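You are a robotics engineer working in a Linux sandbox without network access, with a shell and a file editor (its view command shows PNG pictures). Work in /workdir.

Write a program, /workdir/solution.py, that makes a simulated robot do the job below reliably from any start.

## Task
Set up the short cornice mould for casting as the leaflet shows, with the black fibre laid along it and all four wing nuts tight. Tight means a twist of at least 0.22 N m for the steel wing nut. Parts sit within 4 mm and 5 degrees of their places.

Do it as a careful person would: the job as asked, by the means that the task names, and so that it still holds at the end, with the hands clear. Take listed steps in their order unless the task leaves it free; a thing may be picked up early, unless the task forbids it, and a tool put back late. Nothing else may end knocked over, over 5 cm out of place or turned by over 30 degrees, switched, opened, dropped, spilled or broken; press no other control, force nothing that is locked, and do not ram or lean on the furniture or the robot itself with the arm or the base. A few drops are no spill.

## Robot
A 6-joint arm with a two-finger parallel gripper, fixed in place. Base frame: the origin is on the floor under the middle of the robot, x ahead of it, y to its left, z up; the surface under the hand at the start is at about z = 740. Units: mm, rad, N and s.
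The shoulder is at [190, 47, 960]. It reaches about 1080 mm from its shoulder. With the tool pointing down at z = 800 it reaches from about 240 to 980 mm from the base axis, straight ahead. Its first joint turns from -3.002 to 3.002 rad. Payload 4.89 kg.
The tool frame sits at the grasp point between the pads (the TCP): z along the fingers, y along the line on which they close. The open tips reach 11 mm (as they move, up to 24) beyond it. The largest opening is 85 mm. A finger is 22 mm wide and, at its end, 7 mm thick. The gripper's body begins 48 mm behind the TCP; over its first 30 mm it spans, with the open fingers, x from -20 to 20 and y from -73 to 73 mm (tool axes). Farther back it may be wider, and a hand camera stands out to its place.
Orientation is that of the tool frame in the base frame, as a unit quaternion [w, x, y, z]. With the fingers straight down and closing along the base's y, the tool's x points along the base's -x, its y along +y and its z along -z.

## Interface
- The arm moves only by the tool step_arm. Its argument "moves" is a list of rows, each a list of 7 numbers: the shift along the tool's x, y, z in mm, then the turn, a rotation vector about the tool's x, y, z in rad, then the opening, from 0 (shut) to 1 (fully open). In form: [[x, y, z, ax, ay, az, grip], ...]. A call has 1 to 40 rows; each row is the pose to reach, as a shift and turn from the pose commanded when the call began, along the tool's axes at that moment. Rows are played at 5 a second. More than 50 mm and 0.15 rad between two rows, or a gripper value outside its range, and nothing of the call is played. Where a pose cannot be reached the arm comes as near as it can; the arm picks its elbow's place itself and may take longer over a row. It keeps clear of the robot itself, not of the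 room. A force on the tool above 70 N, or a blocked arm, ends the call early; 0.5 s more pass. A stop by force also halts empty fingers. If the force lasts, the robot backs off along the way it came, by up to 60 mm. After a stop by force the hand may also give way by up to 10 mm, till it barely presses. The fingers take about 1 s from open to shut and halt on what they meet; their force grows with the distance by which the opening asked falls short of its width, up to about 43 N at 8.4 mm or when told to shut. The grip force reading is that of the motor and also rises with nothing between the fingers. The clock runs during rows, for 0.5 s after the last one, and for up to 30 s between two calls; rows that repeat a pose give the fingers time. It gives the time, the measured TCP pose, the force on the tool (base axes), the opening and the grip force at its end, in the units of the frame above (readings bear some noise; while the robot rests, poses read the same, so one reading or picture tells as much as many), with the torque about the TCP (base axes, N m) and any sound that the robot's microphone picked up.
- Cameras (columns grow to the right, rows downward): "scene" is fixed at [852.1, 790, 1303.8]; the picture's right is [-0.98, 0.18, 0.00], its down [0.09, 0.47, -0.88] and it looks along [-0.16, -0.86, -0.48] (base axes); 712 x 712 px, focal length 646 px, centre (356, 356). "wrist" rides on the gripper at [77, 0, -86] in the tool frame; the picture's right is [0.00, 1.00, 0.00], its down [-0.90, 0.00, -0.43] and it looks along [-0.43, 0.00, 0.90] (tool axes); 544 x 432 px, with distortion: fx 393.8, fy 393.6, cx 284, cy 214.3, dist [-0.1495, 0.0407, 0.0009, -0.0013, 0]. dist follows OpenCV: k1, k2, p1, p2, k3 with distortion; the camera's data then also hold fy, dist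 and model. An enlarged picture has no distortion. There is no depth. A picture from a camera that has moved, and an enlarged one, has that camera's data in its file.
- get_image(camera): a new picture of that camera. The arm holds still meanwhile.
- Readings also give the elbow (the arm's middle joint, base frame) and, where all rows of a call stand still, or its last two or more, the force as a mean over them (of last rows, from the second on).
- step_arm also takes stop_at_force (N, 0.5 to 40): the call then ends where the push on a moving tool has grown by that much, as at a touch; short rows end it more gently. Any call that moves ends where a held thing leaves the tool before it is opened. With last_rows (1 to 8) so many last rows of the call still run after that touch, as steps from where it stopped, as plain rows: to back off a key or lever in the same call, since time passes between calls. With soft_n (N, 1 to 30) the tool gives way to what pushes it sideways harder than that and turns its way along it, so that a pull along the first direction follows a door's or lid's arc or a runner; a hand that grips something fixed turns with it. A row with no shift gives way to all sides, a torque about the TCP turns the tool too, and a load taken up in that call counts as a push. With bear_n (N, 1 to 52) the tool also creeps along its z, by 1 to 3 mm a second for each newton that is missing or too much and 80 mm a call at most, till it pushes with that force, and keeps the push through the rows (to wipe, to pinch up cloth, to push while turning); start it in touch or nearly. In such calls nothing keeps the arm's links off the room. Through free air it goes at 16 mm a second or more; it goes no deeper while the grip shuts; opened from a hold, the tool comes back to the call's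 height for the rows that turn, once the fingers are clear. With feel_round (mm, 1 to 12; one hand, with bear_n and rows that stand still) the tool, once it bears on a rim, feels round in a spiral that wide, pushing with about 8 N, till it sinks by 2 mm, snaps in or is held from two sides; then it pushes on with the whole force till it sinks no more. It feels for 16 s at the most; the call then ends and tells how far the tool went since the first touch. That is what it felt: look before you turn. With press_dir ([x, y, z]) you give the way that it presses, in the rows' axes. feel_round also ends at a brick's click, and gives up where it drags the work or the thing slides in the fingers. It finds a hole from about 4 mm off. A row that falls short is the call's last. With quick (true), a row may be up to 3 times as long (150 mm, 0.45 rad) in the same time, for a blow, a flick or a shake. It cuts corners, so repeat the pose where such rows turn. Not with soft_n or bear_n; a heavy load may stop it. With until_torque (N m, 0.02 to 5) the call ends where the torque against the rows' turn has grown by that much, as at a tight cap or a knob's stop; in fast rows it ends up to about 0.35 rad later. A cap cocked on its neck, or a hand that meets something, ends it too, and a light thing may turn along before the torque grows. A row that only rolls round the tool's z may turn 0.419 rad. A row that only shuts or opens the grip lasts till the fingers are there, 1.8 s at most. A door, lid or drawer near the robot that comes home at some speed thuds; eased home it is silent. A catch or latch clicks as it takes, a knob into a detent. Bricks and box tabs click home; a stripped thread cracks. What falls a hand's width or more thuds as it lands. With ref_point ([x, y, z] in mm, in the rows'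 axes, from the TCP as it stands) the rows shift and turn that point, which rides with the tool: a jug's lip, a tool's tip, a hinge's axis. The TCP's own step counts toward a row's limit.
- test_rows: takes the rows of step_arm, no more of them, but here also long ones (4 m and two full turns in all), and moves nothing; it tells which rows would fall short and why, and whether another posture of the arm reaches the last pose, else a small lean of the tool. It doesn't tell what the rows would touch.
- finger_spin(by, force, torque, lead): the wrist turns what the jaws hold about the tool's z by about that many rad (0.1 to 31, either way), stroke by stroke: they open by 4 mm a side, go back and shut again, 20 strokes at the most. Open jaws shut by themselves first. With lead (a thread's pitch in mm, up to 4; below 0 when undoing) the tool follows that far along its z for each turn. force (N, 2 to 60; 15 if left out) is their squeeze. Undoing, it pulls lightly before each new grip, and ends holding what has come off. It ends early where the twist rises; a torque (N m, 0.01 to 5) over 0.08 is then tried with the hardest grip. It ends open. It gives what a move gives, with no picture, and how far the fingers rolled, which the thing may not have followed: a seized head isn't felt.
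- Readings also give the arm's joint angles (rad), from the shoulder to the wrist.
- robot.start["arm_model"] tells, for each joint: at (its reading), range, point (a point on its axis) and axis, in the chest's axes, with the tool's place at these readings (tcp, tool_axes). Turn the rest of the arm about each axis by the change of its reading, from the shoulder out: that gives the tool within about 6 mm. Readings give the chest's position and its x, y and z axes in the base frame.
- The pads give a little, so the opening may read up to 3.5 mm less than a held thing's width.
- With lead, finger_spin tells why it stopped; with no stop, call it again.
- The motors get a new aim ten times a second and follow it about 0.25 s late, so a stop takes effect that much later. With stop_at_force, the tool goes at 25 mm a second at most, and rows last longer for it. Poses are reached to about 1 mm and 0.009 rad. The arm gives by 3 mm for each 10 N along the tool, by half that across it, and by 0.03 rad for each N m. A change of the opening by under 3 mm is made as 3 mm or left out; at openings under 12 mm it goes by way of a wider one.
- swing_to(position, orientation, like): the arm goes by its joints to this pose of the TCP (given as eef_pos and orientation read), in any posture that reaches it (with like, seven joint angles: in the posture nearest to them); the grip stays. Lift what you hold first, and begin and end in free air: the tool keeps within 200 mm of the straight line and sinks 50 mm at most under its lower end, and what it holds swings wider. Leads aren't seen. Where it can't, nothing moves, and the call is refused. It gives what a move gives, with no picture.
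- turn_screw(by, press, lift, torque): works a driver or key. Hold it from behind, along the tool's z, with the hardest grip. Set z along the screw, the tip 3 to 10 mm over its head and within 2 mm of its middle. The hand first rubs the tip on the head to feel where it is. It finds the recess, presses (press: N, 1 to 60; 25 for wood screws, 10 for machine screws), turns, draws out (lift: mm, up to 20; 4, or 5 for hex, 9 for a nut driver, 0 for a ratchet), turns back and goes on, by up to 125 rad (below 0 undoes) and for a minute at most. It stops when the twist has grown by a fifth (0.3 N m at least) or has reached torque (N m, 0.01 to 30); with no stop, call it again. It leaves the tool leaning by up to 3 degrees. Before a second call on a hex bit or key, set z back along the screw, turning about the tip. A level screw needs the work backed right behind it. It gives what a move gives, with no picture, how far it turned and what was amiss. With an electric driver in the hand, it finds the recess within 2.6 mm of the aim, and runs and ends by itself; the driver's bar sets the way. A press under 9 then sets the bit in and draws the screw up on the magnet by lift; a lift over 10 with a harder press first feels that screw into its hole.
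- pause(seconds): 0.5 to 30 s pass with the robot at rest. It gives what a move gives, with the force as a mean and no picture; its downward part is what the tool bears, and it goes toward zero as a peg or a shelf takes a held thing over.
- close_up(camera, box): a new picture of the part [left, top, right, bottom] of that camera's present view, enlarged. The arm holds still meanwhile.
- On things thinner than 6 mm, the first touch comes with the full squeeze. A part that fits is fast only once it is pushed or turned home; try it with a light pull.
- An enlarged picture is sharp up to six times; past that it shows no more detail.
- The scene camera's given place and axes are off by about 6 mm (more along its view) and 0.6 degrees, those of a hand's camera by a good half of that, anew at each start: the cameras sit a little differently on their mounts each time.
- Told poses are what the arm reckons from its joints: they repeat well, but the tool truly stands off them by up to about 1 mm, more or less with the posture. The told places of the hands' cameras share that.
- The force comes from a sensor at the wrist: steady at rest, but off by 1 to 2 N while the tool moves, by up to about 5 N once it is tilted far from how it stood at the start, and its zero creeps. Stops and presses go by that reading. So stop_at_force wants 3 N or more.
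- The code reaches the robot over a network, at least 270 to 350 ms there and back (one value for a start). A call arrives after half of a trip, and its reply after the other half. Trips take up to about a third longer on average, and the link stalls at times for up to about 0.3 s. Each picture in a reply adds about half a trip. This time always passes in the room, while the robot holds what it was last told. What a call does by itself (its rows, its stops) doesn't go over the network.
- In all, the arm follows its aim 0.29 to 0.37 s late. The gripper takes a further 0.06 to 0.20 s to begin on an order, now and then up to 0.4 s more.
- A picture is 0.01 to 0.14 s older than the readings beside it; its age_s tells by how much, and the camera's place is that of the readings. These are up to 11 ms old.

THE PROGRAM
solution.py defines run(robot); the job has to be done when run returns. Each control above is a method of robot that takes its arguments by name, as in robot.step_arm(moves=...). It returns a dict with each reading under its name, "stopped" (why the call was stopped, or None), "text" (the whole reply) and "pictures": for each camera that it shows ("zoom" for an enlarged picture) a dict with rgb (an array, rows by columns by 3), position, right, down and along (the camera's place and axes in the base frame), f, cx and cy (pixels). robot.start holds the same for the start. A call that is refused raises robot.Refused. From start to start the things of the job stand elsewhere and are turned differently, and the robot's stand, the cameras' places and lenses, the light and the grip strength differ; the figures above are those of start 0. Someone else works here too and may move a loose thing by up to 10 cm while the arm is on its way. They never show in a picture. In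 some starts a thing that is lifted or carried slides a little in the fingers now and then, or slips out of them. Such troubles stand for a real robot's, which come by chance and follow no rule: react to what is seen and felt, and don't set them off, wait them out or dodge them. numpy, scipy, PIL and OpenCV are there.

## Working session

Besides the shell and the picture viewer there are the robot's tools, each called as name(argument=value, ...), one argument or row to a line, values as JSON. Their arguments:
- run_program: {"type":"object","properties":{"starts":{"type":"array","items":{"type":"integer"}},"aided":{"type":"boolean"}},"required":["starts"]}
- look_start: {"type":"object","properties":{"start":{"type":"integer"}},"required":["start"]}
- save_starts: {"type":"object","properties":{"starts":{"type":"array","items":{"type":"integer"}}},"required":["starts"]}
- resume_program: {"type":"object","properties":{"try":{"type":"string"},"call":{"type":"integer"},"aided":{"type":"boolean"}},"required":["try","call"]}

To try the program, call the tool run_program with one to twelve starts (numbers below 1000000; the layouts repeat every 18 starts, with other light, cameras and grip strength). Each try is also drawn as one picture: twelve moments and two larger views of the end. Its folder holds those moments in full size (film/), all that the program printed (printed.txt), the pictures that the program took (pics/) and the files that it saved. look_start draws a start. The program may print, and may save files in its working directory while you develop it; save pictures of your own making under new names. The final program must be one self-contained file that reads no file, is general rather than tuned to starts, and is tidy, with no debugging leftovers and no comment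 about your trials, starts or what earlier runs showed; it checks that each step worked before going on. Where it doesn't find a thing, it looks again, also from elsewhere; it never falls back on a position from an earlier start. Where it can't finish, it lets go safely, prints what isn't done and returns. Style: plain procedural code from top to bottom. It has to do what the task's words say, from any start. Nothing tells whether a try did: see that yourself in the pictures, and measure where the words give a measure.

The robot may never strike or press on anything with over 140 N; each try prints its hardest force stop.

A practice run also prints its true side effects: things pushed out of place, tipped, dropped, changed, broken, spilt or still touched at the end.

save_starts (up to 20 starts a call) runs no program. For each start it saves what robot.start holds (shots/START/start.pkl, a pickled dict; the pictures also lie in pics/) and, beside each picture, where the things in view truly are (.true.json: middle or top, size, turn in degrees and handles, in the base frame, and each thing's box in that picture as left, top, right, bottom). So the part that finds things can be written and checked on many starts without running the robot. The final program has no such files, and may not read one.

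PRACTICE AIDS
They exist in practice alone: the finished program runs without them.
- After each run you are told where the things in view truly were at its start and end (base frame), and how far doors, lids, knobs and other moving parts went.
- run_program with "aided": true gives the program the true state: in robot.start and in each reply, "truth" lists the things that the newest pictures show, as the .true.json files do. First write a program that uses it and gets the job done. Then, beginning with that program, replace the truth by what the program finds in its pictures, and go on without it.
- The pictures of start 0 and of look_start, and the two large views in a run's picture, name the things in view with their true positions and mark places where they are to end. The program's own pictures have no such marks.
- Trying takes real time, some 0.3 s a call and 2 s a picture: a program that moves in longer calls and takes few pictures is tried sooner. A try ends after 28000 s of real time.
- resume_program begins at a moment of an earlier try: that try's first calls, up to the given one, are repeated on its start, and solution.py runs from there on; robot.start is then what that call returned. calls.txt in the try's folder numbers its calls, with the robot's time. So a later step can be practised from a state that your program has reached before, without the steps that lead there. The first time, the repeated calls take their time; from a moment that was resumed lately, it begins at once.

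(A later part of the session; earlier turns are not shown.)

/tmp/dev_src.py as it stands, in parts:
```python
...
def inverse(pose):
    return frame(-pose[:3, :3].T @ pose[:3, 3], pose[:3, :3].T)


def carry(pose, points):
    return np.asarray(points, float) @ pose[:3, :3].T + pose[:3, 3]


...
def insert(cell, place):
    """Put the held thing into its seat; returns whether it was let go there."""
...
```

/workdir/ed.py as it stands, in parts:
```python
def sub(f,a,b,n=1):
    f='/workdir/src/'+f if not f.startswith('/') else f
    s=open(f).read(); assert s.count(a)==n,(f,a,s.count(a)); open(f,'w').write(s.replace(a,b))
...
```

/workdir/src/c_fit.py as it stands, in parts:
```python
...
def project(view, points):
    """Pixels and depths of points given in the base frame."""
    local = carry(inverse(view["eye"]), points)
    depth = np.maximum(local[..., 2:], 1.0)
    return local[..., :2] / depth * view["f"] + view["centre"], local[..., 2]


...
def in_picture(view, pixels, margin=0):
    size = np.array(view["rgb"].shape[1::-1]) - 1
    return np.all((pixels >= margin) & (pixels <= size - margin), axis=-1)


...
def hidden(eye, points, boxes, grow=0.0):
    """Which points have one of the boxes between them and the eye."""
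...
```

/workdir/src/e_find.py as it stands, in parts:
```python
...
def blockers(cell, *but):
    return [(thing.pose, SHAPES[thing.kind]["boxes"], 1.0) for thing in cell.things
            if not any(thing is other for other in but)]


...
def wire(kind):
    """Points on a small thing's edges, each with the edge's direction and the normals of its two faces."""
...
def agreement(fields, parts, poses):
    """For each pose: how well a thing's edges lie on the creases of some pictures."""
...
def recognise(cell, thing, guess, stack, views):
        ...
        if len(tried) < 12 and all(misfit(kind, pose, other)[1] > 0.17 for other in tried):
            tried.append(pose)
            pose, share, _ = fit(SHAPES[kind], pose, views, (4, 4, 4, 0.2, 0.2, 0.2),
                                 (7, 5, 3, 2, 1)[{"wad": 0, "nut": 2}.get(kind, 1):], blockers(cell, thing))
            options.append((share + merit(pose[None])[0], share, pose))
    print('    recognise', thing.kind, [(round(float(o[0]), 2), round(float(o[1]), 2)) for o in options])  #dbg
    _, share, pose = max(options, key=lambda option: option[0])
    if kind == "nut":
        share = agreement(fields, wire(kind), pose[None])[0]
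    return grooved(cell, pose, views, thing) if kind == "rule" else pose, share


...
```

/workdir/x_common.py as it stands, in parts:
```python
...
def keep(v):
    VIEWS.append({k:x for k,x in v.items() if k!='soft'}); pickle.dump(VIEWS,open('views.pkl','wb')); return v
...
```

```bash
cd /workdir; cat src/h_look.py
```

```text
# ---------------------------------------------------------------- looking round

SURE = {"rack": 0.45, "rule": 0.4, "lath": 0.42, "bridge": 0.35, "stop": 0.3, "wad": 0.62, "pin": 0.4, "nut": 0.65}


def new_thing(cell, kind, pose):
    thing = SimpleNamespace(kind=kind, pose=pose, placed=False, odd=False, examined=False, tried=[])
    cell.things.append(thing)
    return thing


def forget(cell, thing):
    cell.things = [other for other in cell.things if other is not thing]


def middle(thing):
    boxes = SHAPES[thing.kind]["boxes"]
    return carry(thing.pose, (boxes.min((0, 1)) + boxes.max((0, 1))) / 2)


def outer_points(thing):
    return carry(thing.pose, corners(SHAPES[thing.kind]["boxes"]).reshape(-1, 3))


def visit(cell, target, distance, roll=None, lean=None):
    """Take the hand camera to where it sees a point; returns whether it got there."""
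    tool = vantage(cell, target, distance, roll, lean)
    return tool is not None and travel(cell, tool, None if cell.held else 85)


def find_bed(cell):
    """Find the bed, and use it to learn how the hand camera really sits on its mount."""
    picture = cell.robot.start["pictures"]["scene"]
    spots = [pose[:3, 3] for _, _, pose in bed_guesses(as_view(picture, camera_frame(picture)))]
    spots += [cell.pivots[0] * (1, 1, 0) + turn(EZ * yaw) @ point(680, 0, TABLE) for yaw in (0, -0.7, 0.7, -1.4, 1.4)]
    for spot in spots:
        if visit(cell, spot, 520):
            first = look(cell)
            _, share, pose = bed_guesses(first)[0]
            if share > 0.76:
                break
    else:
        return False
    pose[2, 3] = TABLE + PLATE
    cell.bed = new_thing(cell, "bed", fit(SHAPES["bed"], pose, [first], (10, 10, 0, 0, 0, 0.1), (6, 3, 2))[0])
    cell.berth = new_thing(cell, "berth", cell.bed.pose)
    stops = list(zip(np.linspace(-2.7, 2.7, 8), (0.35, -0.2, 0, 0.35, -0.2, 0.35, 0, -0.2), (0, 2, 3, 1, 2, 0, 1, 3)))
    wide, close = [], []
    for roll, lean, stud in stops[::-1] if cell.joints[5] > 0 else stops:
        ends = carry(cell.bed.pose, [STUDS[stud], STUDS[stud] * (1, 1, 0)])
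        if visit(cell, ends[0], 190, roll, lean):
            wide.append(look(cell))
            close.append(look(cell, ends, 25))
    play_room = (4, 4, 6, 0.01, 0.01, 0.01)
    pose, _, rough = fit(SHAPES["bed"], cell.bed.pose, [first] + wide, (10, 10, 3, 0, 0, 0.1), (16, 10, 6, 3), (), play_room)
    views = [dict(view, eye=view["eye"] @ rough) for view in wide + close]
    cell.bed.pose, share, fine = fit(SHAPES["bed"], pose, views, (10, 10, 10, 0, 0, 0.1), (3, 2, 1, 0.6), (), play_room)
    cell.correction = rough @ fine
    cell.table = cell.bed.pose[2, 3] - PLATE
    print('bed', cell.bed.pose[:3, 3], np.degrees(heading(cell.bed.pose[:3, 0])), share, cell.correction[:3, 3])  #dbg
    return share > 0.7


def sweep(cell, nudge=0.0):
    """Pictures of the whole table."""
    views = []
    for x, y in ((-150, -150), (-450, -150), (-450, 130), (-170, 100), (170, 100), (450, 150), (450, -130), (150, -150)):
        if visit(cell, carry(cell.bed.pose, (x + nudge, y + nudge, -PLATE)), 400):
            views.append(look(cell))
        if y == 100 and visit(cell, carry(cell.bed.pose, (0.6 * x, 230, 120)), 380, lean=-0.2):
            views.append(look(cell))
    return views


def gather(cell, views, grid):
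    """Find whatever is still missing; returns whether all things are known."""
    for kind, count in COUNTS.items():
        while sum(thing.kind == kind for thing in cell.things) < count:
            score, share, pose = find(cell, kind, views, grid)
            print('  found', kind, round(float(score), 2), round(float(share), 2), (inverse(cell.bed.pose) @ pose)[:3, 3], 'up', pose[2, :3])  #dbg
            if score < SURE[kind] or share < 0.45:
                break
            new_thing(cell, kind, pose)
    return all(sum(thing.kind == kind for thing in cell.things) == count for kind, count in COUNTS.items())


def whole_table(cell):
    return chart(cell.bed.pose @ shift(0, 40, -PLATE), (660, 340), 2)


def survey(cell):
    """Find the leaflet and every loose thing, looking again from elsewhere for any that is missing."""
    views = []
    for nudge in (0, 60, -60):
        views += sweep(cell, nudge)
        cell.wood = wood_colour(cell.bed.pose, views)
        if cell.berth:
            pose, share = find_leaflet(cell, views)
            print('leaflet', (inverse(cell.bed.pose) @ pose)[:3, 3], share)  #dbg
            if share > 0.7:
                forget(cell, cell.berth)
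                cell.berth = None
                new_thing(cell, "leaflet", pose)
        if gather(cell, views, whole_table(cell)):
            return


def orbit(cell, target, distance, points=None, margin=0):
    """Pictures of a spot from three sides, enlarged to some points if any are given."""
    rolls = (2.1, 0, -2.1) if cell.joints[5] > 0 else (-2.1, 0, 2.1)
    return [look(cell, points, margin) for roll in rolls if visit(cell, target, distance, roll, -0.2)]


def record_mould(cell):
    """Keep pictures of the mould, on which a wing nut that has fallen shows only as a change."""
    cell.before = [view for x in (-100, 100) for view in orbit(cell, carry(cell.bed.pose, (x, 0, 20)), 290)]


def mould_changes(cell, thing):
    views = [(look(cell), before) for before in cell.before if travel(cell, before["tool"], 85)]
    return [layer_of(view, novelty(view, before, cell.bed.pose[2, 3] + 25) * (0.3 + 0.7 * tint(cell, view, "nut")),
                     masks(cell, ("nut",), thing)) for view, before in views]


def searches(cell, thing):
    """Layers and grids in which to look for a thing: near where it was, on the mould, and all over the table."""
    spot, alike = np.r_[middle(thing)[:2], cell.table], masks(cell, lookalikes(thing.kind), thing)
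    known = masks(cell, SHAPES, thing) if thing.kind == "nut" else alike
    yield layers(cell, orbit(cell, spot, 380), thing.kind, known), chart(frame(spot), (280, 280), 2.5)
    if thing.kind == "nut" and cell.before:
        yield mould_changes(cell, thing), chart(cell.bed.pose @ shift(0, 0, -PLATE), (240, 140), 2.5)
    for nudge, left_out in ((0, known), (60, alike)):
        yield layers(cell, sweep(cell, nudge), thing.kind, left_out), whole_table(cell)


def sightings(cell, thing):
    """Poses at which a thing seems to lie, each looked at closely, with the share of its outline that was found."""
    length, cell.relief = np.ptp(skin(thing.kind), axis=0).max(), relief(cell, thing)
    for stack, grid in searches(cell, thing):
        for guess, score in suspects(cell, thing, stack, grid) if stack else ():
            print('    suspect', (inverse(cell.bed.pose) @ guess)[:3, 3], round(float(score), 2))  #dbg
            if score < 0.33:
                break
            points = carry(guess, skin(thing.kind))
            views = orbit(cell, points.mean(0), 170 + 0.5 * length, points, 15)
            if views:
                close = layers(cell, views, thing.kind, masks(cell, lookalikes(thing.kind), thing))
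                yield recognise(cell, thing, guess, stack + close, views)


def look_again(cell, thing):
    """Find a thing anew that isn't where it was, or as it was; returns whether it was found."""
    print('  look again', thing.kind)  #dbg
    rise(cell)
    best, (least, sure) = 0.0, {"wad": (0.5, 0.62), "nut": (0.7, 0.78), "pin": (0.6, 0.75)}.get(thing.kind, (0.66, 0.75))
    for pose, share in sightings(cell, thing):
        print('    seen', round(share, 2), (inverse(cell.bed.pose) @ pose)[:3, 3], 'up', np.round(pose[2, :3], 2).tolist(), 'yaw', round(np.degrees(heading((inverse(cell.bed.pose) @ pose)[:3, 0]))))  #dbg
        if share > best:
            best, found = share, pose
        if best > sure:
            break
    if best < least:
        forget(cell, thing)
        return False
    thing.pose, thing.odd, thing.examined = levelled(thing.kind, found), True, True
    return True


def levelled(kind, pose):
    """The pose set straight, where it is nearly so."""
    up = pose[:3, np.argmax(abs(pose[2, :3]))]
    slant = np.cross(up * np.sign(up[2]), EZ)
    if np.linalg.norm(slant) > {"wad": 0.15, "nut": 0.06, "pin": 0.03}.get(kind, 0.012):
        return pose
    centre = frame(carry(pose, skin(kind).mean(0)))
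    return centre @ frame(axes=turn(slant)) @ inverse(centre) @ pose


def rise(cell):
    """Lift the hand, and what it holds, above all that stands on the table."""
    height, others = max(0, cell.table + CRUISE + 10 - lowest(carried(cell, cell.aim, cell.width))), surroundings(cell)
    while height < 120 and gap(carried(cell, moved(cell.aim, height * EZ), cell.width), others) < 10:
        height += 10
    if height > 1:
        go(cell, above(cell, cell.aim, height), step=25)


def presence(cell, thing, view):
    """How far a picture shows a thing's colour where it should be; None if that spot is out of sight."""
    boxes = SHAPES[thing.kind]["boxes"]
    shares = np.linspace(0.15, 0.85, 9)[:, None, None]
    centres, lengths = boxes.mean(1), (boxes[:, 1] - boxes[:, 0]) * EX
    points = carry(thing.pose, (centres + (shares - 0.5) * lengths).reshape(-1, 3))
    pixels, depth = project(view, points)
    seen = in_picture(view, pixels, 4) & (depth > 30)
    for pose, solid, grow in view["blockers"] + blockers(cell, thing):
        back = inverse(pose)
        seen &= ~hidden(carry(back, view["eye"][:3, 3]), carry(back, points), solid, grow + 1)
    if seen.sum() < max(4, 0.2 * len(points)):
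        return None
    blur = int(4 * view["f"] / depth.mean()) + 1
    return sample(cv2.dilate(tint(cell, view, thing.kind), np.ones((blur, blur))), pixels[seen]).mean()


def strays(cell, view, target):
    """The loose things round a target that a picture shows not to be where they were."""
    near = [thing for thing in cell.things if thing.kind in COUNTS and not thing.placed and not thing.examined
            and gap(bulk(thing), solids(frame(middle(target)), box(1, 1, 1)[None]), 200) < 170]
    levels = [(presence(cell, thing, view), thing) for thing in near]
    print('    presence', [(t.kind, round(float(v), 2)) for v, t in levels if v is not None and v < 0.6])  #dbg
    return [thing for level, thing in levels if level is not None and level < 0.25]


def refit(cell, thing, views):
    """Measure a thing that lies loose; returns whether the pictures show it as it was."""
    pose, share = settle(cell, thing.kind, thing.pose, views, (6, 3, 2, 1), thing)
    if thing.kind == "pin":
        free, better, _ = fit(SHAPES["pin"], thing.pose, views, (3, 3, 3, 0.1, 0.1, 0.1), (5, 3, 2, 1), blockers(cell, thing))
        if better > share + 0.08:
            pose, share = free, better
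    print('    refit', thing.kind, round(share, 2), (inverse(thing.pose) @ pose)[:3, 3], 1000 * turn_of(inverse(thing.pose) @ pose))  #dbg
    if share > (0.65 if thing.kind == "wad" else 0.79):
        thing.pose = pose
        return True
    return thing.examined and share > 0.4 and apart(pose, thing.pose)[0] < 3


def sight_held(cell, view):
    """The pose in which a picture shows the held thing, which may have slid or swung between the pads."""
    thing, closing = cell.held, abs(cell.grasp[:3, 1])
    form = SHAPES[thing.kind]
    if thing.kind == "wad" and closing[1] > 0.9:
        form = dict(form, body=form["body"] * (1, min(1, (cell.width + 2.5) / 42), 1))
    expected = cell.tool @ inverse(cell.grasp)
    expected = moved(expected, cell.depth_error * unit(expected[:3, 3] - view["eye"][:3, 3]))
    give = np.r_[0.6 + 4 * (1 - closing), 0.015 + 0.1 * closing + 0.15 * EZ * (thing.kind == "wad")]
    pose, share, _ = fit(form, expected, [view], give * 0.4, (2, 1, 0.6))
    pads = cell.tool @ shift(0, 0, tip(cell.width) - 10)
    for swing, reach in ((0, 4), (0, 9), (-0.12, 6), (0.12, 6), (-0.25, 6), (0.25, 6), (-0.4, 6), (0.4, 6)):
        if share < 0.85 and (thing.kind != "wad" or share < 0.5 and not swing):
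            start = pads @ spin(EY, swing) @ inverse(pads) @ expected
            slid, better, _ = fit(form, start, [view], give, (reach, reach * 0.6, 2, 1, 0.6))
            if better > share + 0.07:
                pose, share = slid, better
    print('    in hand', thing.kind, round(share, 2), (inverse(expected) @ pose)[:3, 3], 1000 * turn_of(inverse(expected) @ pose), 'w', cell.width)  #dbg
    if apart(pose, expected)[0] > 2.6 or apart(pose, expected)[1] > 0.05: print('    SLID', thing.kind, cell.robot.n, round(share, 2), (pose - expected)[:3, 3], 1000 * turn_of(inverse(expected) @ pose))  #dbg
    return pose if share > 0.45 else expected


def learn_depth(cell):
    """One picture tells a small thing's distance poorly: learn its error while the thing still rests."""
    cell.depth_error = 0.0
    if cell.held.kind in ("nut", "pin", "wad"):
        view = look(cell, outer_points(cell.held), 14)
        eye, resting_at = view["eye"][:3, 3], (cell.tool @ inverse(cell.grasp))[:3, 3]
        for _ in range(2):
            cell.depth_error = np.linalg.norm(sight_held(cell, view)[:3, 3] - eye) - np.linalg.norm(resting_at - eye)
        print('    depth error', cell.depth_error)  #dbg


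def measure_grasp(cell, view=None):
    """Measure how the thing sits in the fingers."""
    thing = cell.held
    view = view or look(cell, outer_points(thing), 14)
    pose = sight_held(cell, view)
    thing.pose = moved(pose, -cell.depth_error * unit(pose[:3, 3] - view["eye"][:3, 3]))
    cell.grasp = inverse(thing.pose) @ cell.tool
```

```bash
cd /workdir; cat src/c_fit.py; cat t35.py; cat t39.py
```

```text
# ---------------------------------------------------------------- fitting shapes to pictures

def project(view, points):
    """Pixels and depths of points given in the base frame."""
    local = carry(inverse(view["eye"]), points)
    depth = np.maximum(local[..., 2:], 1.0)
    return local[..., :2] / depth * view["f"] + view["centre"], local[..., 2]


def rays(view, pixels):
    flat = (np.asarray(pixels, float) - view["centre"]) / view["f"]
    return np.concatenate([flat, np.ones_like(flat[..., :1])], -1) @ view["eye"][:3, :3].T


def on_level(view, pixels, z):
    way, eye = rays(view, pixels), view["eye"][:3, 3]
    return eye + way * (z - eye[2]) / np.minimum(way[..., 2:], -1e-3)


def in_picture(view, pixels, margin=0):
    size = np.array(view["rgb"].shape[1::-1]) - 1
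    return np.all((pixels >= margin) & (pixels <= size - margin), axis=-1)


def sample(image, pixels):
    grid = pixels.reshape(len(pixels), -1, 2).astype(np.float32)
    values = cv2.remap(image, grid, None, cv2.INTER_LINEAR, borderMode=cv2.BORDER_REPLICATE)
    return values.reshape(pixels.shape[:-1] + image.shape[2:])


def hidden(eye, points, boxes, grow=0.0):
    """Which points have one of the boxes between them and the eye."""
    if not len(boxes):
        return np.zeros(len(points), bool)
    way = (points - eye)[:, None, None, :]
    way = np.where(abs(way) < 1e-9, 1e-9, way)
    t = (boxes + np.array([[-grow], [grow]]) - eye) / way
    enter, leave = t.min(2).max(2), t.max(2).min(2)
    return ((enter < leave) & (enter < 1) & (leave > 0)).any(1)


def outline(form, eye, spacing):
    """Points and directions along the edges of a shape that an eye sees."""
    points, ways = [np.zeros((0, 3))], [np.zeros((0, 3))]

    def line(a, b, gap):
        count = max(2, int(np.linalg.norm(b - a) / gap))
        points.append(a + np.outer((np.arange(count) + 0.5) / count, b - a))
        ways.append(np.tile(unit(b - a), (count, 1)))

    for a, b, one, other in form["edges"]:
        if max(one @ (eye - a), other @ (eye - a)) > 0:
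            line(a, b, spacing * np.clip(np.linalg.norm(b - a) / 40, 0.4, 1.5))
    for centre, axis, radius, hollow in form["rings"]:
        angles = np.arange(24) * np.pi / 12
        first = unit(np.cross(axis, (0.6, 0.8, 0.0)))
        spokes = np.outer(np.cos(angles), first) + np.outer(np.sin(angles), np.cross(axis, first))
        sight = unit(eye - centre)
        seen = np.full(24, axis @ sight > 0.15) | ((spokes @ sight > 0.15) & (not hollow))
        points.append(centre + radius * spokes[seen])
        ways.append(np.cross(axis, spokes[seen]))
    for a, b, ra, rb in form["cones"]:
        side = np.cross(unit(b - a), unit(eye - a))
        if np.linalg.norm(side) > 0.15:
            for sign in SIDES:
                line(a + sign * ra * unit(side), b + sign * rb * unit(side), spacing * 0.6)
    if len(form["body"]):
        sights = unit(form["body"] - eye)
        across = np.linalg.svd(sights)[2]
        flat = sights @ across[1:].T / (sights @ across[:1].T)
        rim = form["body"][cv2.convexHull(flat.astype(np.float32), returnPoints=False)[:, 0]]
        for a, b in zip(rim, np.roll(rim, -1, 0)):
            line(a, b, spacing)
        return np.vstack(points), np.vstack(ways)
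    points, ways = np.vstack(points), np.vstack(ways)
    seen = ~hidden(eye, points + 2 * unit(eye - points), form["boxes"], -0.3)
    return points[seen], ways[seen]


def find_edges(form, pose, view, reach, blockers):
    """For points on a shape's outline: the strongest colour steps within reach (mm) across it."""
    eye = view["eye"][:3, 3]
    local = carry(inverse(pose), eye)
    points, ways = outline(form, local, np.clip(10 * np.linalg.norm(local) / view["f"], 1.5, 6))
    world = carry(pose, points)
    pixels, depth = project(view, world)
    along = project(view, carry(pose, points + 0.1 * ways))[0] - pixels
    scale = view["f"] / np.maximum(depth, 1)
    keep = (depth > 30) & in_picture(view, pixels, 5) & (np.linalg.norm(along, axis=1) > 0.015 * scale)
    for place, boxes, grow in blockers + view["blockers"]:
        back = inverse(place)
        keep[keep] = ~hidden(carry(back, eye), carry(back, world[keep]), boxes, grow)
    if keep.sum() < 3:
        return None
    points, pixels, scale, along = points[keep], pixels[keep], scale[keep], unit(along[keep])
    across = along[:, ::-1] * (1, -1)
    pitch = np.maximum(reach * scale / 14, 0.5)
    steps = pitch[:, None] * np.arange(-17, 18)
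    spots = pixels[:, None] + steps[..., None] * across[:, None]
    colours = sum(sample(view["soft"], spots + k * along[:, None]) for k in (-3, -1.5, 0, 1.5, 3)) / 5
    slope = np.linalg.norm(colours[:, 2:] - colours[:, :-2], axis=2) / np.minimum(2 * pitch[:, None], 3)
    left, middle, right = slope[:, :-2], slope[:, 1:-1], slope[:, 2:]
    peaks = np.where((middle > left) & (middle >= right), middle, 0)
    offsets = steps[:, 2:-2] + pitch[:, None] * 0.5 * (left - right) / np.minimum(left - 2 * middle + right, -1e-6)
    order = np.argsort(-peaks, axis=1)[:, :4]
    peaks, offsets = np.take_along_axis(peaks, order, 1), np.take_along_axis(offsets, order, 1)
    strength = peaks ** 2 / (peaks ** 2 + EDGE_STEP ** 2) * np.sqrt(peaks / (peaks[:, :1] + 1e-6))
    return {"view": view, "points": points, "across": across, "scale": scale, "strength": strength,
            "found": np.sum(pixels * across, 1)[:, None] + offsets}


EDGE_STEP = 3.0


def edge_terms(edge, pose, mount):
    """Misses (mm) of the found steps, and their slopes by the pose and by the camera's mount."""
    view = edge["view"]
    relative = inverse(view["eye"] @ mount) @ pose
    local = carry(relative, edge["points"])
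    flat = local[:, :2] / local[:, 2:]
    place = np.sum((flat * view["f"] + view["centre"]) * edge["across"], 1)
    slope = np.c_[edge["across"], -np.sum(flat * edge["across"], 1)]
    own = slope @ relative[:3, :3]
    rows = np.c_[own, np.cross(edge["points"], own), -slope, -np.cross(local, slope)]
    return (edge["found"] - place[:, None]) / edge["scale"][:, None], rows


def fit(form, pose, views, give, reaches=(4, 2, 1), blockers=(), mount_give=None, axes=None):
    """Fit a shape's edges to pictures.

    give is how far the pose may be off: three shifts and three turns, along its own axes or along those given.
    Returns the pose, the share of the outline that was found, and a correction of the
    camera's mount (where mount_give allows one).
    """
    give = np.maximum(np.r_[give, np.zeros(6) if mount_give is None else mount_give], 1e-5)
    basis = np.eye(12)
    if axes is not None:
        basis[:3, :3] = basis[3:6, 3:6] = axes.T @ pose[:3, :3]
    stiffness = basis.T @ np.diag(give ** -2) @ basis
    total, mount, share = np.zeros(12), np.eye(4), 0.0
    for reach in reaches:
        edges = [find_edges(form, pose, dict(view, eye=view["eye"] @ mount), reach, list(blockers))
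                 for view in views]
        edges = [dict(edge, view=view) for edge, view in zip(edges, views) if edge]
        if not edges:
            return pose, 0.0, mount
        strength = np.vstack([edge["strength"] for edge in edges])
        pixel = 1 / np.concatenate([edge["scale"] for edge in edges])[:, None]
        for spread in reach * np.array([0.6, 0.5, 0.4, 0.3, 0.25, 0.2, 0.2]):
            misses, rows = (np.vstack(part) for part in zip(*[edge_terms(e, pose, mount) for e in edges]))
            weight = strength * np.exp(-0.5 * misses ** 2 / (spread ** 2 + (0.6 * pixel) ** 2))
            weight = weight / (weight.sum(1, keepdims=True) + 0.3) / (0.5 ** 2 + pixel ** 2)
            normal = rows.T @ (rows * weight.sum(1, keepdims=True)) + stiffness
            step = np.linalg.solve(normal, rows.T @ np.sum(weight * misses, 1) - stiffness @ total)
            total += step
            pose = pose @ frame(step[:3], turn(step[3:6]))
            mount = mount @ frame(step[6:9], turn(step[9:]))
        share = np.mean(((abs(misses) < 0.35 + pixel) & (strength > 0.25)).any(1))
    return pose, share, mount

from t13 import *
import re,time,io,contextlib
from multiprocessing import Pool
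cases=[]
for f in sorted(glob.glob('runs/03[1235]_*/log.txt')):
    L=open(f).read().split('\n'); call=0
    for i,l in enumerate(L):
        m=re.match(r'== (\S+) call (\d+)',l)
        if m: call=int(m[2])
        if 'recognise nut' in l and call:
            pics=[int(x) for x in re.findall(r'\[pic (\d+)',l)]
            sus=[x for x in L[max(0,i-3):i] if 'suspect' in x]
            if len(pics)==3 and sus:
                cases.append((f.split('/')[1],call,pics,[float(x) for x in re.search(r'suspect \[([^\]]*)\]',sus[-1])[1].split()],L[i+1].strip()))
def one(c):
    run,call,pics,spot,old=c
    cell,places,n=pickle.load(open(glob.glob(f'runs/{run}/state_{call:04d}_*')[0],'rb'))
    thing=new_thing(cell,'nut',cell.bed.pose@shift(*spot))
    s=np.array([float(x) for x in re.search(r'\[([^\]]*)\]',old)[1].split()])
    cell.things=[t for t in cell.things if t is thing or t.kind!='nut' or np.linalg.norm(t.pose[:3,3]-thing.pose[:3,3])>40]
    cell.relief=relief(cell,thing)
    views=[getview(run,p,cell) for p in pics]
    close=layers(cell,views,'nut',masks(cell,lookalikes('nut'),thing))
    t=time.time()
    with contextlib.redirect_stdout(io.StringIO()): pose,share=recognise(cell,thing,frame(carry(cell.bed.pose,s+(2,2,-3))),close,views)
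    P=inverse(cell.bed.pose)@pose
    a=agreement([(v,creases(v)) for v in views],wire('nut'),pose[None])[0]; cv=coverage(cell,close,skin('nut'),pose[None])[0]
    rng=np.random.default_rng(0); J=np.array([frame(rng.normal(size=3)*1.5)@pose@spin(unit(rng.normal(size=3)),0.5) for _ in range(60)])
    base=agreement([(v,creases(v)) for v in views],wire('nut'),J).mean()
    sb=np.mean([fit(SHAPES['nut'],j,views,(0,)*6,(1,),blockers(cell,thing))[1] for j in J[:8]])
    return f'{run[4:]} {pics[0]} | sh {share:.2f} sb {sb:.2f} ag {a:.2f} base {base:.2f} cov {cv:.2f} {P[:3,3].round(0)}'
print(len(cases))
with Pool(2) as p:
    for r in p.map(one,[c for c in cases if 'seen' in c[4] and float(c[4].split()[1])>0.45][-44:]): print(re.sub(' +',' ',r))
# overlay + scores of a nut at a logged place: run, pics, x y z
from t13 import *
import io,contextlib
ims=[]
for run,pics,spot in eval(sys.argv[1]):
    f=sorted(glob.glob(f'runs/{run}/state_*')); f=[x for x in f if int(x.split('state_')[1][:4])<pics[0]] or sorted(glob.glob(f'runs/041_start{sys.argv[2]}/state_*'))[:1]
    cell,places,n=pickle.load(open(f[-1],'rb'))
    thing=new_thing(cell,'nut',cell.bed.pose@shift(*spot))
    cell.things=[t for t in cell.things if t is thing or t.kind!='nut' or t.placed]
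    cell.relief=relief(cell,thing); views=[getview(run,p,cell) for p in pics]
    close=layers(cell,views,'nut',masks(cell,lookalikes('nut'),thing))
    with contextlib.redirect_stdout(io.StringIO()): pose,share=recognise(cell,thing,thing.pose,close,views)
    print(run,round(share,2),[round(agreement([(v,creases(v))],wire('nut'),pose[None])[0],2) for v in views],round(fit(SHAPES['nut'],pose,views,(0,)*6,(1,))[1],2),coverage(cell,close,skin('nut'),pose[None]))
    for v in views:
        im=np.clip(v['rgb']*1.3,0,255).astype(np.uint8).copy(); im[creases(v).min(0)==0]=(255,0,0)
        for u in project(v,carry(pose,outline(SHAPES['nut'],carry(inverse(pose),v['eye'][:3,3]),2.0)[0]))[0]: cv2.circle(im,tuple(int(x) for x in u),2,(0,255,255),-1)
        ims.append(cv2.resize(im,None,fx=0.7,fy=0.7,interpolation=cv2.INTER_AREA))
sheet(ims,'/tmp/v.png',3)
```

```bash
cd /workdir; cp -r src src_041; cat > /tmp/e.py <<'EOF'
import sys; sys.path.insert(0,'/workdir')
from ed import *
sub('c_fit.py','''def outline(form''','''def in_sight(view, points, blockers, grow=0.0):
    """Which points a picture shows, past the fingers and some other things."""
    pixels, depth = project(view, points)
    seen = (depth > 30) & in_picture(view, pixels, 5)
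    for place, boxes, margin in blockers + view["blockers"]:
        back = inverse(place)
        seen[seen] = ~hidden(carry(back, view["eye"][:3, 3]), carry(back, points[seen]), boxes, margin + grow)
    return seen


def outline(form''',1)
sub('c_fit.py','''    keep = (depth > 30) & in_picture(view, pixels, 5) & (np.linalg.norm(along, axis=1) > 0.015 * scale)
    for place, boxes, grow in blockers + view["blockers"]:
        back = inverse(place)
        keep[keep] = ~hidden(carry(back, eye), carry(back, world[keep]), boxes, grow)
''','''    keep = in_sight(view, world, blockers) & (np.linalg.norm(along, axis=1) > 0.015 * scale)
''',1)
sub('c_fit.py','''    eye = view["eye"][:3, 3]
    local = carry(inverse(pose), eye)
''','''    local = carry(inverse(pose), view["eye"][:3, 3])
''',1)
sub('h_look.py','''    seen = in_picture(view, pixels, 4) & (depth > 30)
    for pose, solid, grow in view["blockers"] + blockers(cell, thing):
        back = inverse(pose)
        seen &= ~hidden(carry(back, view["eye"][:3, 3]), carry(back, points), solid, grow + 1)
''','''    seen = in_sight(view, points, blockers(cell, thing), 1)
''',1)
sub('e_find.py','''        share = agreement(fields, wire(kind), pose[None])[0]
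''','''        shown = [in_sight(view, carry(pose, wire(kind)[0].T), blockers(cell, thing), -2) for view in views]
        share = sum(seen.mean() * agreement([field], wire(kind)[..., seen], pose[None])[0]
                    for seen, field in zip(shown, fields)) / max(np.mean(shown, 1).sum(), 1.2)
''',1)
EOF
python3 /tmp/e.py; echo '{}' > cfg.json; ./mk.sh z x_dev.py; grep -n "def blockers" -A12 src/*.py; grep -n "nut" runs/041_start145/log.txt | grep -n -i "recognise" | head; grep -n "recognise nut" -B1 -A1 runs/041_start149/log.txt | cut -c1-200 | head -20;  grep -n "recognise nut" -B1 -A1 runs/041_start145/log.txt | cut -c1-200 | head -20
```

```text
src/e_find.py:172:def blockers(cell, *but):
src/e_find.py-173-    return [(thing.pose, SHAPES[thing.kind]["boxes"], 1.0) for thing in cell.things
src/e_find.py-174-            if not any(thing is other for other in but)]
src/e_find.py-175-
src/e_find.py-176-
src/e_find.py-177-def find_leaflet(cell, views):
src/e_find.py-178-    """The leaflet's pose, from its pale margin against what lies round it, and how well it fits."""
src/e_find.py-179-    def margin(inset):
src/e_find.py-180-        return [point(x, 0, 6) + inset * SLOPE for x in np.linspace(-190, 190, 8)] + [
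src/e_find.py-181-            point(side * (210 - inset), 0, 6) + up * SLOPE for side in SIDES for up in np.linspace(20, 280, 6)]
src/e_find.py-182-
src/e_find.py-183-    stack = layers(cell, views, "leaflet", [])
src/e_find.py-184-    offsets = chart(cell.bed.pose @ shift(0, 220, -PLATE), (300, 100), 8).points.reshape(-1, 1, 3)
19:49:      [pic 72 ]      [pic 74 ]      [pic 76 ]    recognise nut [(2.3, 0.95), (1.11, 0.32), (1.13, 0.37), (1.08, 0.35), (1.03, 0.32), (1.08, 0.33), (1.05, 0.28), (1.03, 0.3), (0.99, 0.27), (0.97, 0.32), (1.08, 0.38), (1.04, 0.36)]
24:102:      [pic 163 ]      [pic 165 ]      [pic 167 ]    recognise nut [(2.14, 0.93), (1.15, 0.43), (1.05, 0.39), (0.9, 0.28), (1.1, 0.4), (0.95, 0.28), (0.87, 0.21), (0.93, 0.28), (0.9, 0.29), (0.89, 0.3), (1.09, 0.45), (0.9, 0.3)]
33:118:      [pic 189 ]      [pic 191 ]      [pic 193 ]    recognise nut [(1.83, 0.94), (1.18, 0.49), (1.05, 0.42), (1.1, 0.43), (1.05, 0.46), (0.92, 0.41), (1.1, 0.46), (0.95, 0.47), (1.03, 0.44), (0.93, 0.41), (0.78, 0.3), (0.84, 0.36)]
34:121:      [pic 195 ]      [pic 197 ]      [pic 199 ]    recognise nut [(0.89, 0.39), (0.85, 0.33), (0.79, 0.33), (0.9, 0.37), (0.81, 0.33), (0.91, 0.38), (0.99, 0.48), (0.8, 0.29), (0.76, 0.3), (0.88, 0.33), (0.84, 0.32), (0.87, 0.35)]
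35:124:      [pic 201 ]      [pic 203 ]      [pic 205 ]    recognise nut [(0.4, 0.14), (0.38, 0.1), (0.35, 0.15), (0.41, 0.15), (0.42, 0.13), (0.53, 0.2), (0.53, 0.17), (0.41, 0.17), (0.53, 0.23), (0.53, 0.18), (0.45, 0.13), (0.49, 0.13)]
36:127:      [pic 207 ]      [pic 209 ]      [pic 211 ]    recognise nut [(0.58, 0.22), (0.46, 0.14), (0.51, 0.2), (0.51, 0.22), (0.54, 0.19), (0.46, 0.2), (0.35, 0.14), (0.36, 0.14), (0.34, 0.1), (0.45, 0.15), (0.23, 0.08), (0.73, 0.35)]
37:130:      [pic 225 ]      [pic 227 ]      [pic 229 ]    recognise nut [(1.94, 0.93), (1.28, 0.51), (1.09, 0.42), (1.02, 0.38), (1.02, 0.42), (1.07, 0.45), (1.04, 0.4), (0.98, 0.34), (1.0, 0.39), (1.0, 0.39), (0.93, 0.36), (1.0, 0.39)]
38:134:      [pic 251 ]      [pic 253 ]      [pic 255 ]    recognise nut [(1.86, 0.94), (1.23, 0.51), (1.18, 0.48), (1.06, 0.4), (1.09, 0.43), (1.03, 0.4), (1.03, 0.42), (0.95, 0.39), (0.95, 0.4), (0.88, 0.34), (1.14, 0.5), (0.9, 0.42)]
39:137:    recognise nut [(0.28, 0.0), (0.27, 0.0), (0.27, 0.0), (0.27, 0.0), (0.27, 0.0), (0.27, 0.0), (0.26, 0.0), (0.26, 0.0), (0.26, 0.0), (0.26, 0.0), (0.26, 0.0), (0.26, 0.0)]
43-      [pic 61 ]      [pic 63 ]      [pic 65 ]    suspect [508.   27.9  -3.8] 0.74
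44:      [pic 67 ]      [pic 69 ]      [pic 71 ]    recognise nut [(2.16, 0.87), (1.04, 0.28), (0.94, 0.28), (1.11, 0.34), (1.08, 0.3), (1.0, 0.27), (0.93, 0.28), (1.03, 0.31), (1.06, 0.35), (1.01, 0.
45-    seen 0.92 [504.9  30.1  -6.4] up [0.0, 0.87, -0.49] yaw 39
--
62-      [pic 88 ]      [pic 90 ]      [pic 92 ]    suspect [402.9 124.  -13. ] 0.76
63:      [pic 94 ]      [pic 96 ]      [pic 98 ]    recognise nut [(1.83, 0.95), (1.13, 0.51), (1.11, 0.48), (1.09, 0.43), (1.15, 0.49), (1.22, 0.48), (1.21, 0.51), (1.02, 0.45), (0.98, 0.38), (0.99, 
64-    seen 0.6 [404.4 123.2 -10.2] up [0.28, -0.96, -0.0] yaw 158
--
66-      [pic 100 ]      [pic 102 ]      [pic 104 ]      [pic 106 ]      [pic 108 ]      [pic 110 ]      [pic 112 ]      [pic 114 ]      [pic 116 ]      [pic 118 ]    suspect [400.  122.3 -11.9] 0.79
67:      [pic 120 ]      [pic 122 ]      [pic 124 ]    recognise nut [(1.89, 0.98), (1.2, 0.54), (1.09, 0.44), (1.16, 0.45), (1.14, 0.46), (1.08, 0.44), (1.23, 0.58), (1.07, 0.47), (1.16, 0.5), (1.12,
68-    seen 0.61 [404.3 123.2 -10.5] up [0.27, -0.96, 0.01] yaw 158
--
70-    drift 2.5 5
71:      [pic 126 ]      [pic 128 ]      [pic 130 ]    recognise nut [(0.63, 0.22), (0.77, 0.27), (0.79, 0.3), (0.59, 0.22), (0.65, 0.25), (0.73, 0.32), (0.68, 0.28), (0.98, 0.47), (0.71, 0.25), (0.65
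72-    seen 0.42 [-636.9   13.1    1. ] up [-0.77, -0.64, -0.06] yaw 173
--
74-      [pic 132 ]      [pic 134 ]      [pic 136 ]      [pic 138 ]      [pic 140 ]      [pic 142 ]      [pic 144 ]      [pic 146 ]      [pic 148 ]      [pic 150 ]    suspect [-260.9   61.4    7.5] 0.
75:      [pic 152 ]      [pic 154 ]      [pic 156 ]    recognise nut [(1.29, 0.41), (1.43, 0.51), (1.37, 0.55), (1.15, 0.38), (1.25, 0.39), (1.43, 0.51), (1.35, 0.55), (1.47, 0.59), (1.31, 0.42), (1.2
76-    seen 0.5 [-260.4   66.6    8.2] up [0.96, -0.09, -0.25] yaw -19
77-    suspect [-313.2  130.3    1.7] 0.83
48-      [pic 66 ]      [pic 68 ]      [pic 70 ]    suspect [562.8 -85.9  -8.6] 0.87
49:      [pic 72 ]      [pic 74 ]      [pic 76 ]    recognise nut [(2.3, 0.95), (1.11, 0.32), (1.13, 0.37), (1.08, 0.35), (1.03, 0.32), (1.08, 0.33), (1.05, 0.28), (1.03, 0.3), (0.99, 0.27), (0.97, 0.
50-    seen 0.92 [563.5 -86.1 -10.4] up [0.27, 0.96, 0.0] yaw -49
--
101-      [pic 157 ]      [pic 159 ]      [pic 161 ]    suspect [572.3 -76.5 -15.8] 0.68
102:      [pic 163 ]      [pic 165 ]      [pic 167 ]    recognise nut [(2.14, 0.93), (1.15, 0.43), (1.05, 0.39), (0.9, 0.28), (1.1, 0.4), (0.95, 0.28), (0.87, 0.21), (0.93, 0.28), (0.9, 0.29), (0.89, 
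103-    seen 0.91 [571.5 -76.5 -18.7] up [0.01, 0.0, 1.0] yaw -137
--
117-      [pic 183 ]      [pic 185 ]      [pic 187 ]    suspect [346.   54.2 -16.1] 0.58
118:      [pic 189 ]      [pic 191 ]      [pic 193 ]    recognise nut [(1.83, 0.94), (1.18, 0.49), (1.05, 0.42), (1.1, 0.43), (1.05, 0.46), (0.92, 0.41), (1.1, 0.46), (0.95, 0.47), (1.03, 0.44), (0.93
119-    seen 0.66 [345.4  55.1 -18.2] up [-0.0, -0.01, 1.0] yaw -102
120-    suspect [326.9  24.7  44.5] 0.54
121:      [pic 195 ]      [pic 197 ]      [pic 199 ]    recognise nut [(0.89, 0.39), (0.85, 0.33), (0.79, 0.33), (0.9, 0.37), (0.81, 0.33), (0.91, 0.38), (0.99, 0.48), (0.8, 0.29), (0.76, 0.3), (0.88,
122-    seen 0.44 [330.6  36.6  55.7] up [0.98, -0.17, -0.13] yaw -149
123-    suspect [655.4  24.8 -14.5] 0.49
124:      [pic 201 ]      [pic 203 ]      [pic 205 ]    recognise nut [(0.4, 0.14), (0.38, 0.1), (0.35, 0.15), (0.41, 0.15), (0.42, 0.13), (0.53, 0.2), (0.53, 0.17), (0.41, 0.17), (0.53, 0.23), (0.53,
125-    seen 0.28 [646.2  50.5 -12.5] up [-0.45, -0.88, 0.15] yaw -80
126-    suspect [655.9 -10.2 -10.3] 0.46
127:      [pic 207 ]      [pic 209 ]      [pic 211 ]    recognise nut [(0.58, 0.22), (0.46, 0.14), (0.51, 0.2), (0.51, 0.22), (0.54, 0.19), (0.46, 0.2), (0.35, 0.14), (0.36, 0.14), (0.34, 0.1), (0.45,
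128-    seen 0.31 [642.4   9.3   9.3] up [0.82, -0.31, -0.48] yaw -118
```

```bash
cd /workdir; ls runs/041_start145/state_* runs/041_start149/state_* 2>&1 | head; grep -n "found rack" runs/041_start145/log.txt runs/041_start149/log.txt | cut -c1-200; sed -n 30,60p runs/041_start149/log.txt | cut -c1-220; cat x_dev.py
```

```text
ls: cannot access 'runs/041_start149/state_*': No such file or directory
runs/041_start145/state_0094_far_side_rule.pkl
runs/041_start145/state_0115_near_side_rule.pkl
runs/041_start145/state_0134_far_left_wing_nut.pkl
runs/041_start145/log.txt:3:  found rack 0.79 0.78 [379.3  25.3 -17.7] up [0. 0. 1.]
runs/041_start149/log.txt:3:  found rack 0.77 0.7 [380.2  25.4 -17.9] up [ 0. -0.  1.]
  pick nut cost 17.0 at [495.2  62.7 -10.9] open 38.95131169711306 lean 0.0 G [-9.  20.   9.4] [ 0.2 -1.  -0. ]
      [pic 48 ]    presence []
      [pic 49 ]    refit nut 0.97 [ 0.1  0.4 -0.7] [ -0.2 -29.8   0.7]
    down True [-0.1 -1.   0.7] [ 0.  -0.2  1.3]
    shut 15.4 23.8 [ 0.6 -0.5  1.2]
      [pic 56 ]    in hand nut 0.68 [-0.3 -3.4  2.4] [-12.3   6.1  30.8] w 15.4
    SLID nut 56 0.68 [ 0.7 -2.3 -3.4] [-12.3   6.1  30.8]
    in hand nut 0.64 [-2.2 -1.4  2.3] [-12.5   6.8   5. ] w 15.4
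    SLID nut 56 0.64 [-1.2 -2.9 -1.4] [-12.5   6.8   5. ]
    depth error 1.080047165372008
    STOPPED 58 stopped in row 4: the held thing left the tool; the commanded pose is now the measured one
    LOST nut 0.0 [494.4  63.3  73.7]
  look again nut
      [pic 61 ]      [pic 63 ]      [pic 65 ]    suspect [508.   27.9  -3.8] 0.74
      [pic 67 ]      [pic 69 ]      [pic 71 ]    recognise nut [(2.16, 0.87), (1.04, 0.28), (0.94, 0.28), (1.11, 0.34), (1.08, 0.3), (1.0, 0.27), (0.93, 0.28), (1.03, 0.31), (1.06, 0.35), (1.01, 0.3), (1.01, 0.31), (1.0,
    seen 0.92 [504.9  30.1  -6.4] up [0.0, 0.87, -0.49] yaw 39
  fetch nut True
  pick nut cost 18.7 at [345.9 173.3 -11.3] open 44.33979650639018 lean 0.0 G [14.6 20.5  6.8] [-0.5 -0.9  0.1]
      [pic 73 ]    presence []
      [pic 74 ]    refit nut 0.92 [ 0.7  0.5 -0.9] [ -0.2 -49.   -1.1]
    down True [0.2 0.1 0.3] [-0.4  0.5  1.2]
    shut 14.1 24.0 [-0.3  0.4  1.2]
      [pic 78 ]    in hand nut 0.67 [-2.1 -0.8 -0.7] [47.  16.7  4.6] w 14.1
    SLID nut 78 0.67 [ 2.1 -0.6 -0.8] [47.  16.7  4.6]
    in hand nut 0.66 [4.6 1.4 0.9] [-15.3  -2.7 -18.4] w 14.1
    SLID nut 78 0.66 [-4.6  0.8  1.4] [-15.3  -2.7 -18.4]
    depth error -2.479411763548825
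      [pic 81 ]    in hand nut 0.59 [4.9 1.1 0.6] [ 7.4 -2.1 90.1] w 14.4
    SLID nut 81 0.59 [-4.9  0.5  1.1] [ 7.4 -2.1 90.1]
    INJECT nut [359.1 157.4  72.7]
    LOST nut 0.0 [375.7 145.1  71.9]

# ---- dev wrapper
import pickle, os, json, time, traceback
np.set_printoptions(suppress=True, precision=1, linewidth=250)
class Proxy:
    def __init__(s, robot, n=0): s.r=robot; s.n=n; s.start=robot.start; s.Refused=robot.Refused; s.t=0
    def __getattr__(s, name):
        f=getattr(s.r,name)
        def call(**k):
            if s.n>2300: raise Until
            s.n+=1; r=f(**k); s.t=r.get('time_s',s.t)
            if name=='close_up': print('      [pic',s.n,']',end='')
            if r.get('stopped') and 'stop_at_force' not in k and 'until_torque' not in k: print('    STOPPED',s.n,r['stopped'])
            for l in r.get('text','').split('\n'):
                if 'sound' in l.lower() or 'heard' in l.lower() or 'thud' in l.lower(): print('    SOUND',s.n,l[:200])
            return r
        return call
CFG=json.load(open('/workdir/cfg.json'))
def save(cell,places,tag):
    r=cell.robot; cell.robot=None
    pickle.dump((cell,places,r.n),open(f'state_{r.n:04d}_{tag}.pkl','wb')); cell.robot=r
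    print(f'== {tag} call {r.n} t={r.t:.0f} cpu={time.process_time():.0f}',flush=True)
class Until(Exception): pass
def checkpoint(cell,places,place):
    save(cell,places,place.name.replace(' ','_')); DROP['place']=place.name
    if place.name==CFG.get('until'): raise Until
DROP={'rng':None,'left':None,'done':set(),'place':'', 'held':None}
_play=play
def play(cell, poses, opening=None, **options):
    if cell.held is not DROP['held']:
        DROP['held']=cell.held; DROP['left']=None
        if cell.held and DROP['place'] not in DROP['done'] and DROP['rng'].random()<CFG.get('drop',{}).get(cell.held.kind,0):
            DROP['left']=int(DROP['rng'].integers(*CFG.get('rows',(4,24))))
    if cell.held and DROP['left'] is not None and not options and opening is None:
        if DROP['left']<len(poses):
            k=DROP['left']; DROP['left']=None; DROP['done'].add(DROP['place']); was=cell.opening
            if k: _play(cell,poses[:k])
            print('    INJECT',cell.held.kind,(inverse(cell.bed.pose)@cell.tool@inverse(cell.grasp))[:3,3])
            _play(cell,[poses[k]]*2,min(85,cell.width+22)); _play(cell,[poses[k]]*3,was)
            return False
        DROP['left']-=len(poses)
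    return _play(cell,poses,opening,**options)
_run=run; _connect=connect; _mould=mould; _prepare=prepare
def run(robot):
    global connect,mould,prepare
    if CFG.get('state'):
        cell,places,n=pickle.load(open(CFG['state'],'rb')); cell.robot=Proxy(robot,n); note(cell,robot.start)
        connect=lambda r:cell; mould=lambda:places; prepare=lambda c,p:True
    if CFG.get('skip'):
        mould=lambda:[p for p in _mould() if p.kind not in CFG['skip']]
    DROP['rng']=np.random.default_rng(int(abs(sum(robot.start['eef_pos']))*10)+CFG.get('seed',0))
    import sys
    out=sys.stdout; sys.stdout=open('log.txt','w',buffering=1)
    try: _run(Proxy(robot))
    except Until: print('until')
    except Exception: print(traceback.format_exc())
    sys.stdout=out
    L=open('log.txt').read().split('\n')
    print('\n'.join(l.strip()[:60] for l in L[:-2] if any(k in l for k in ('LOST','Error','FAILED')))[-200:]); print(L[-2][:120])
```

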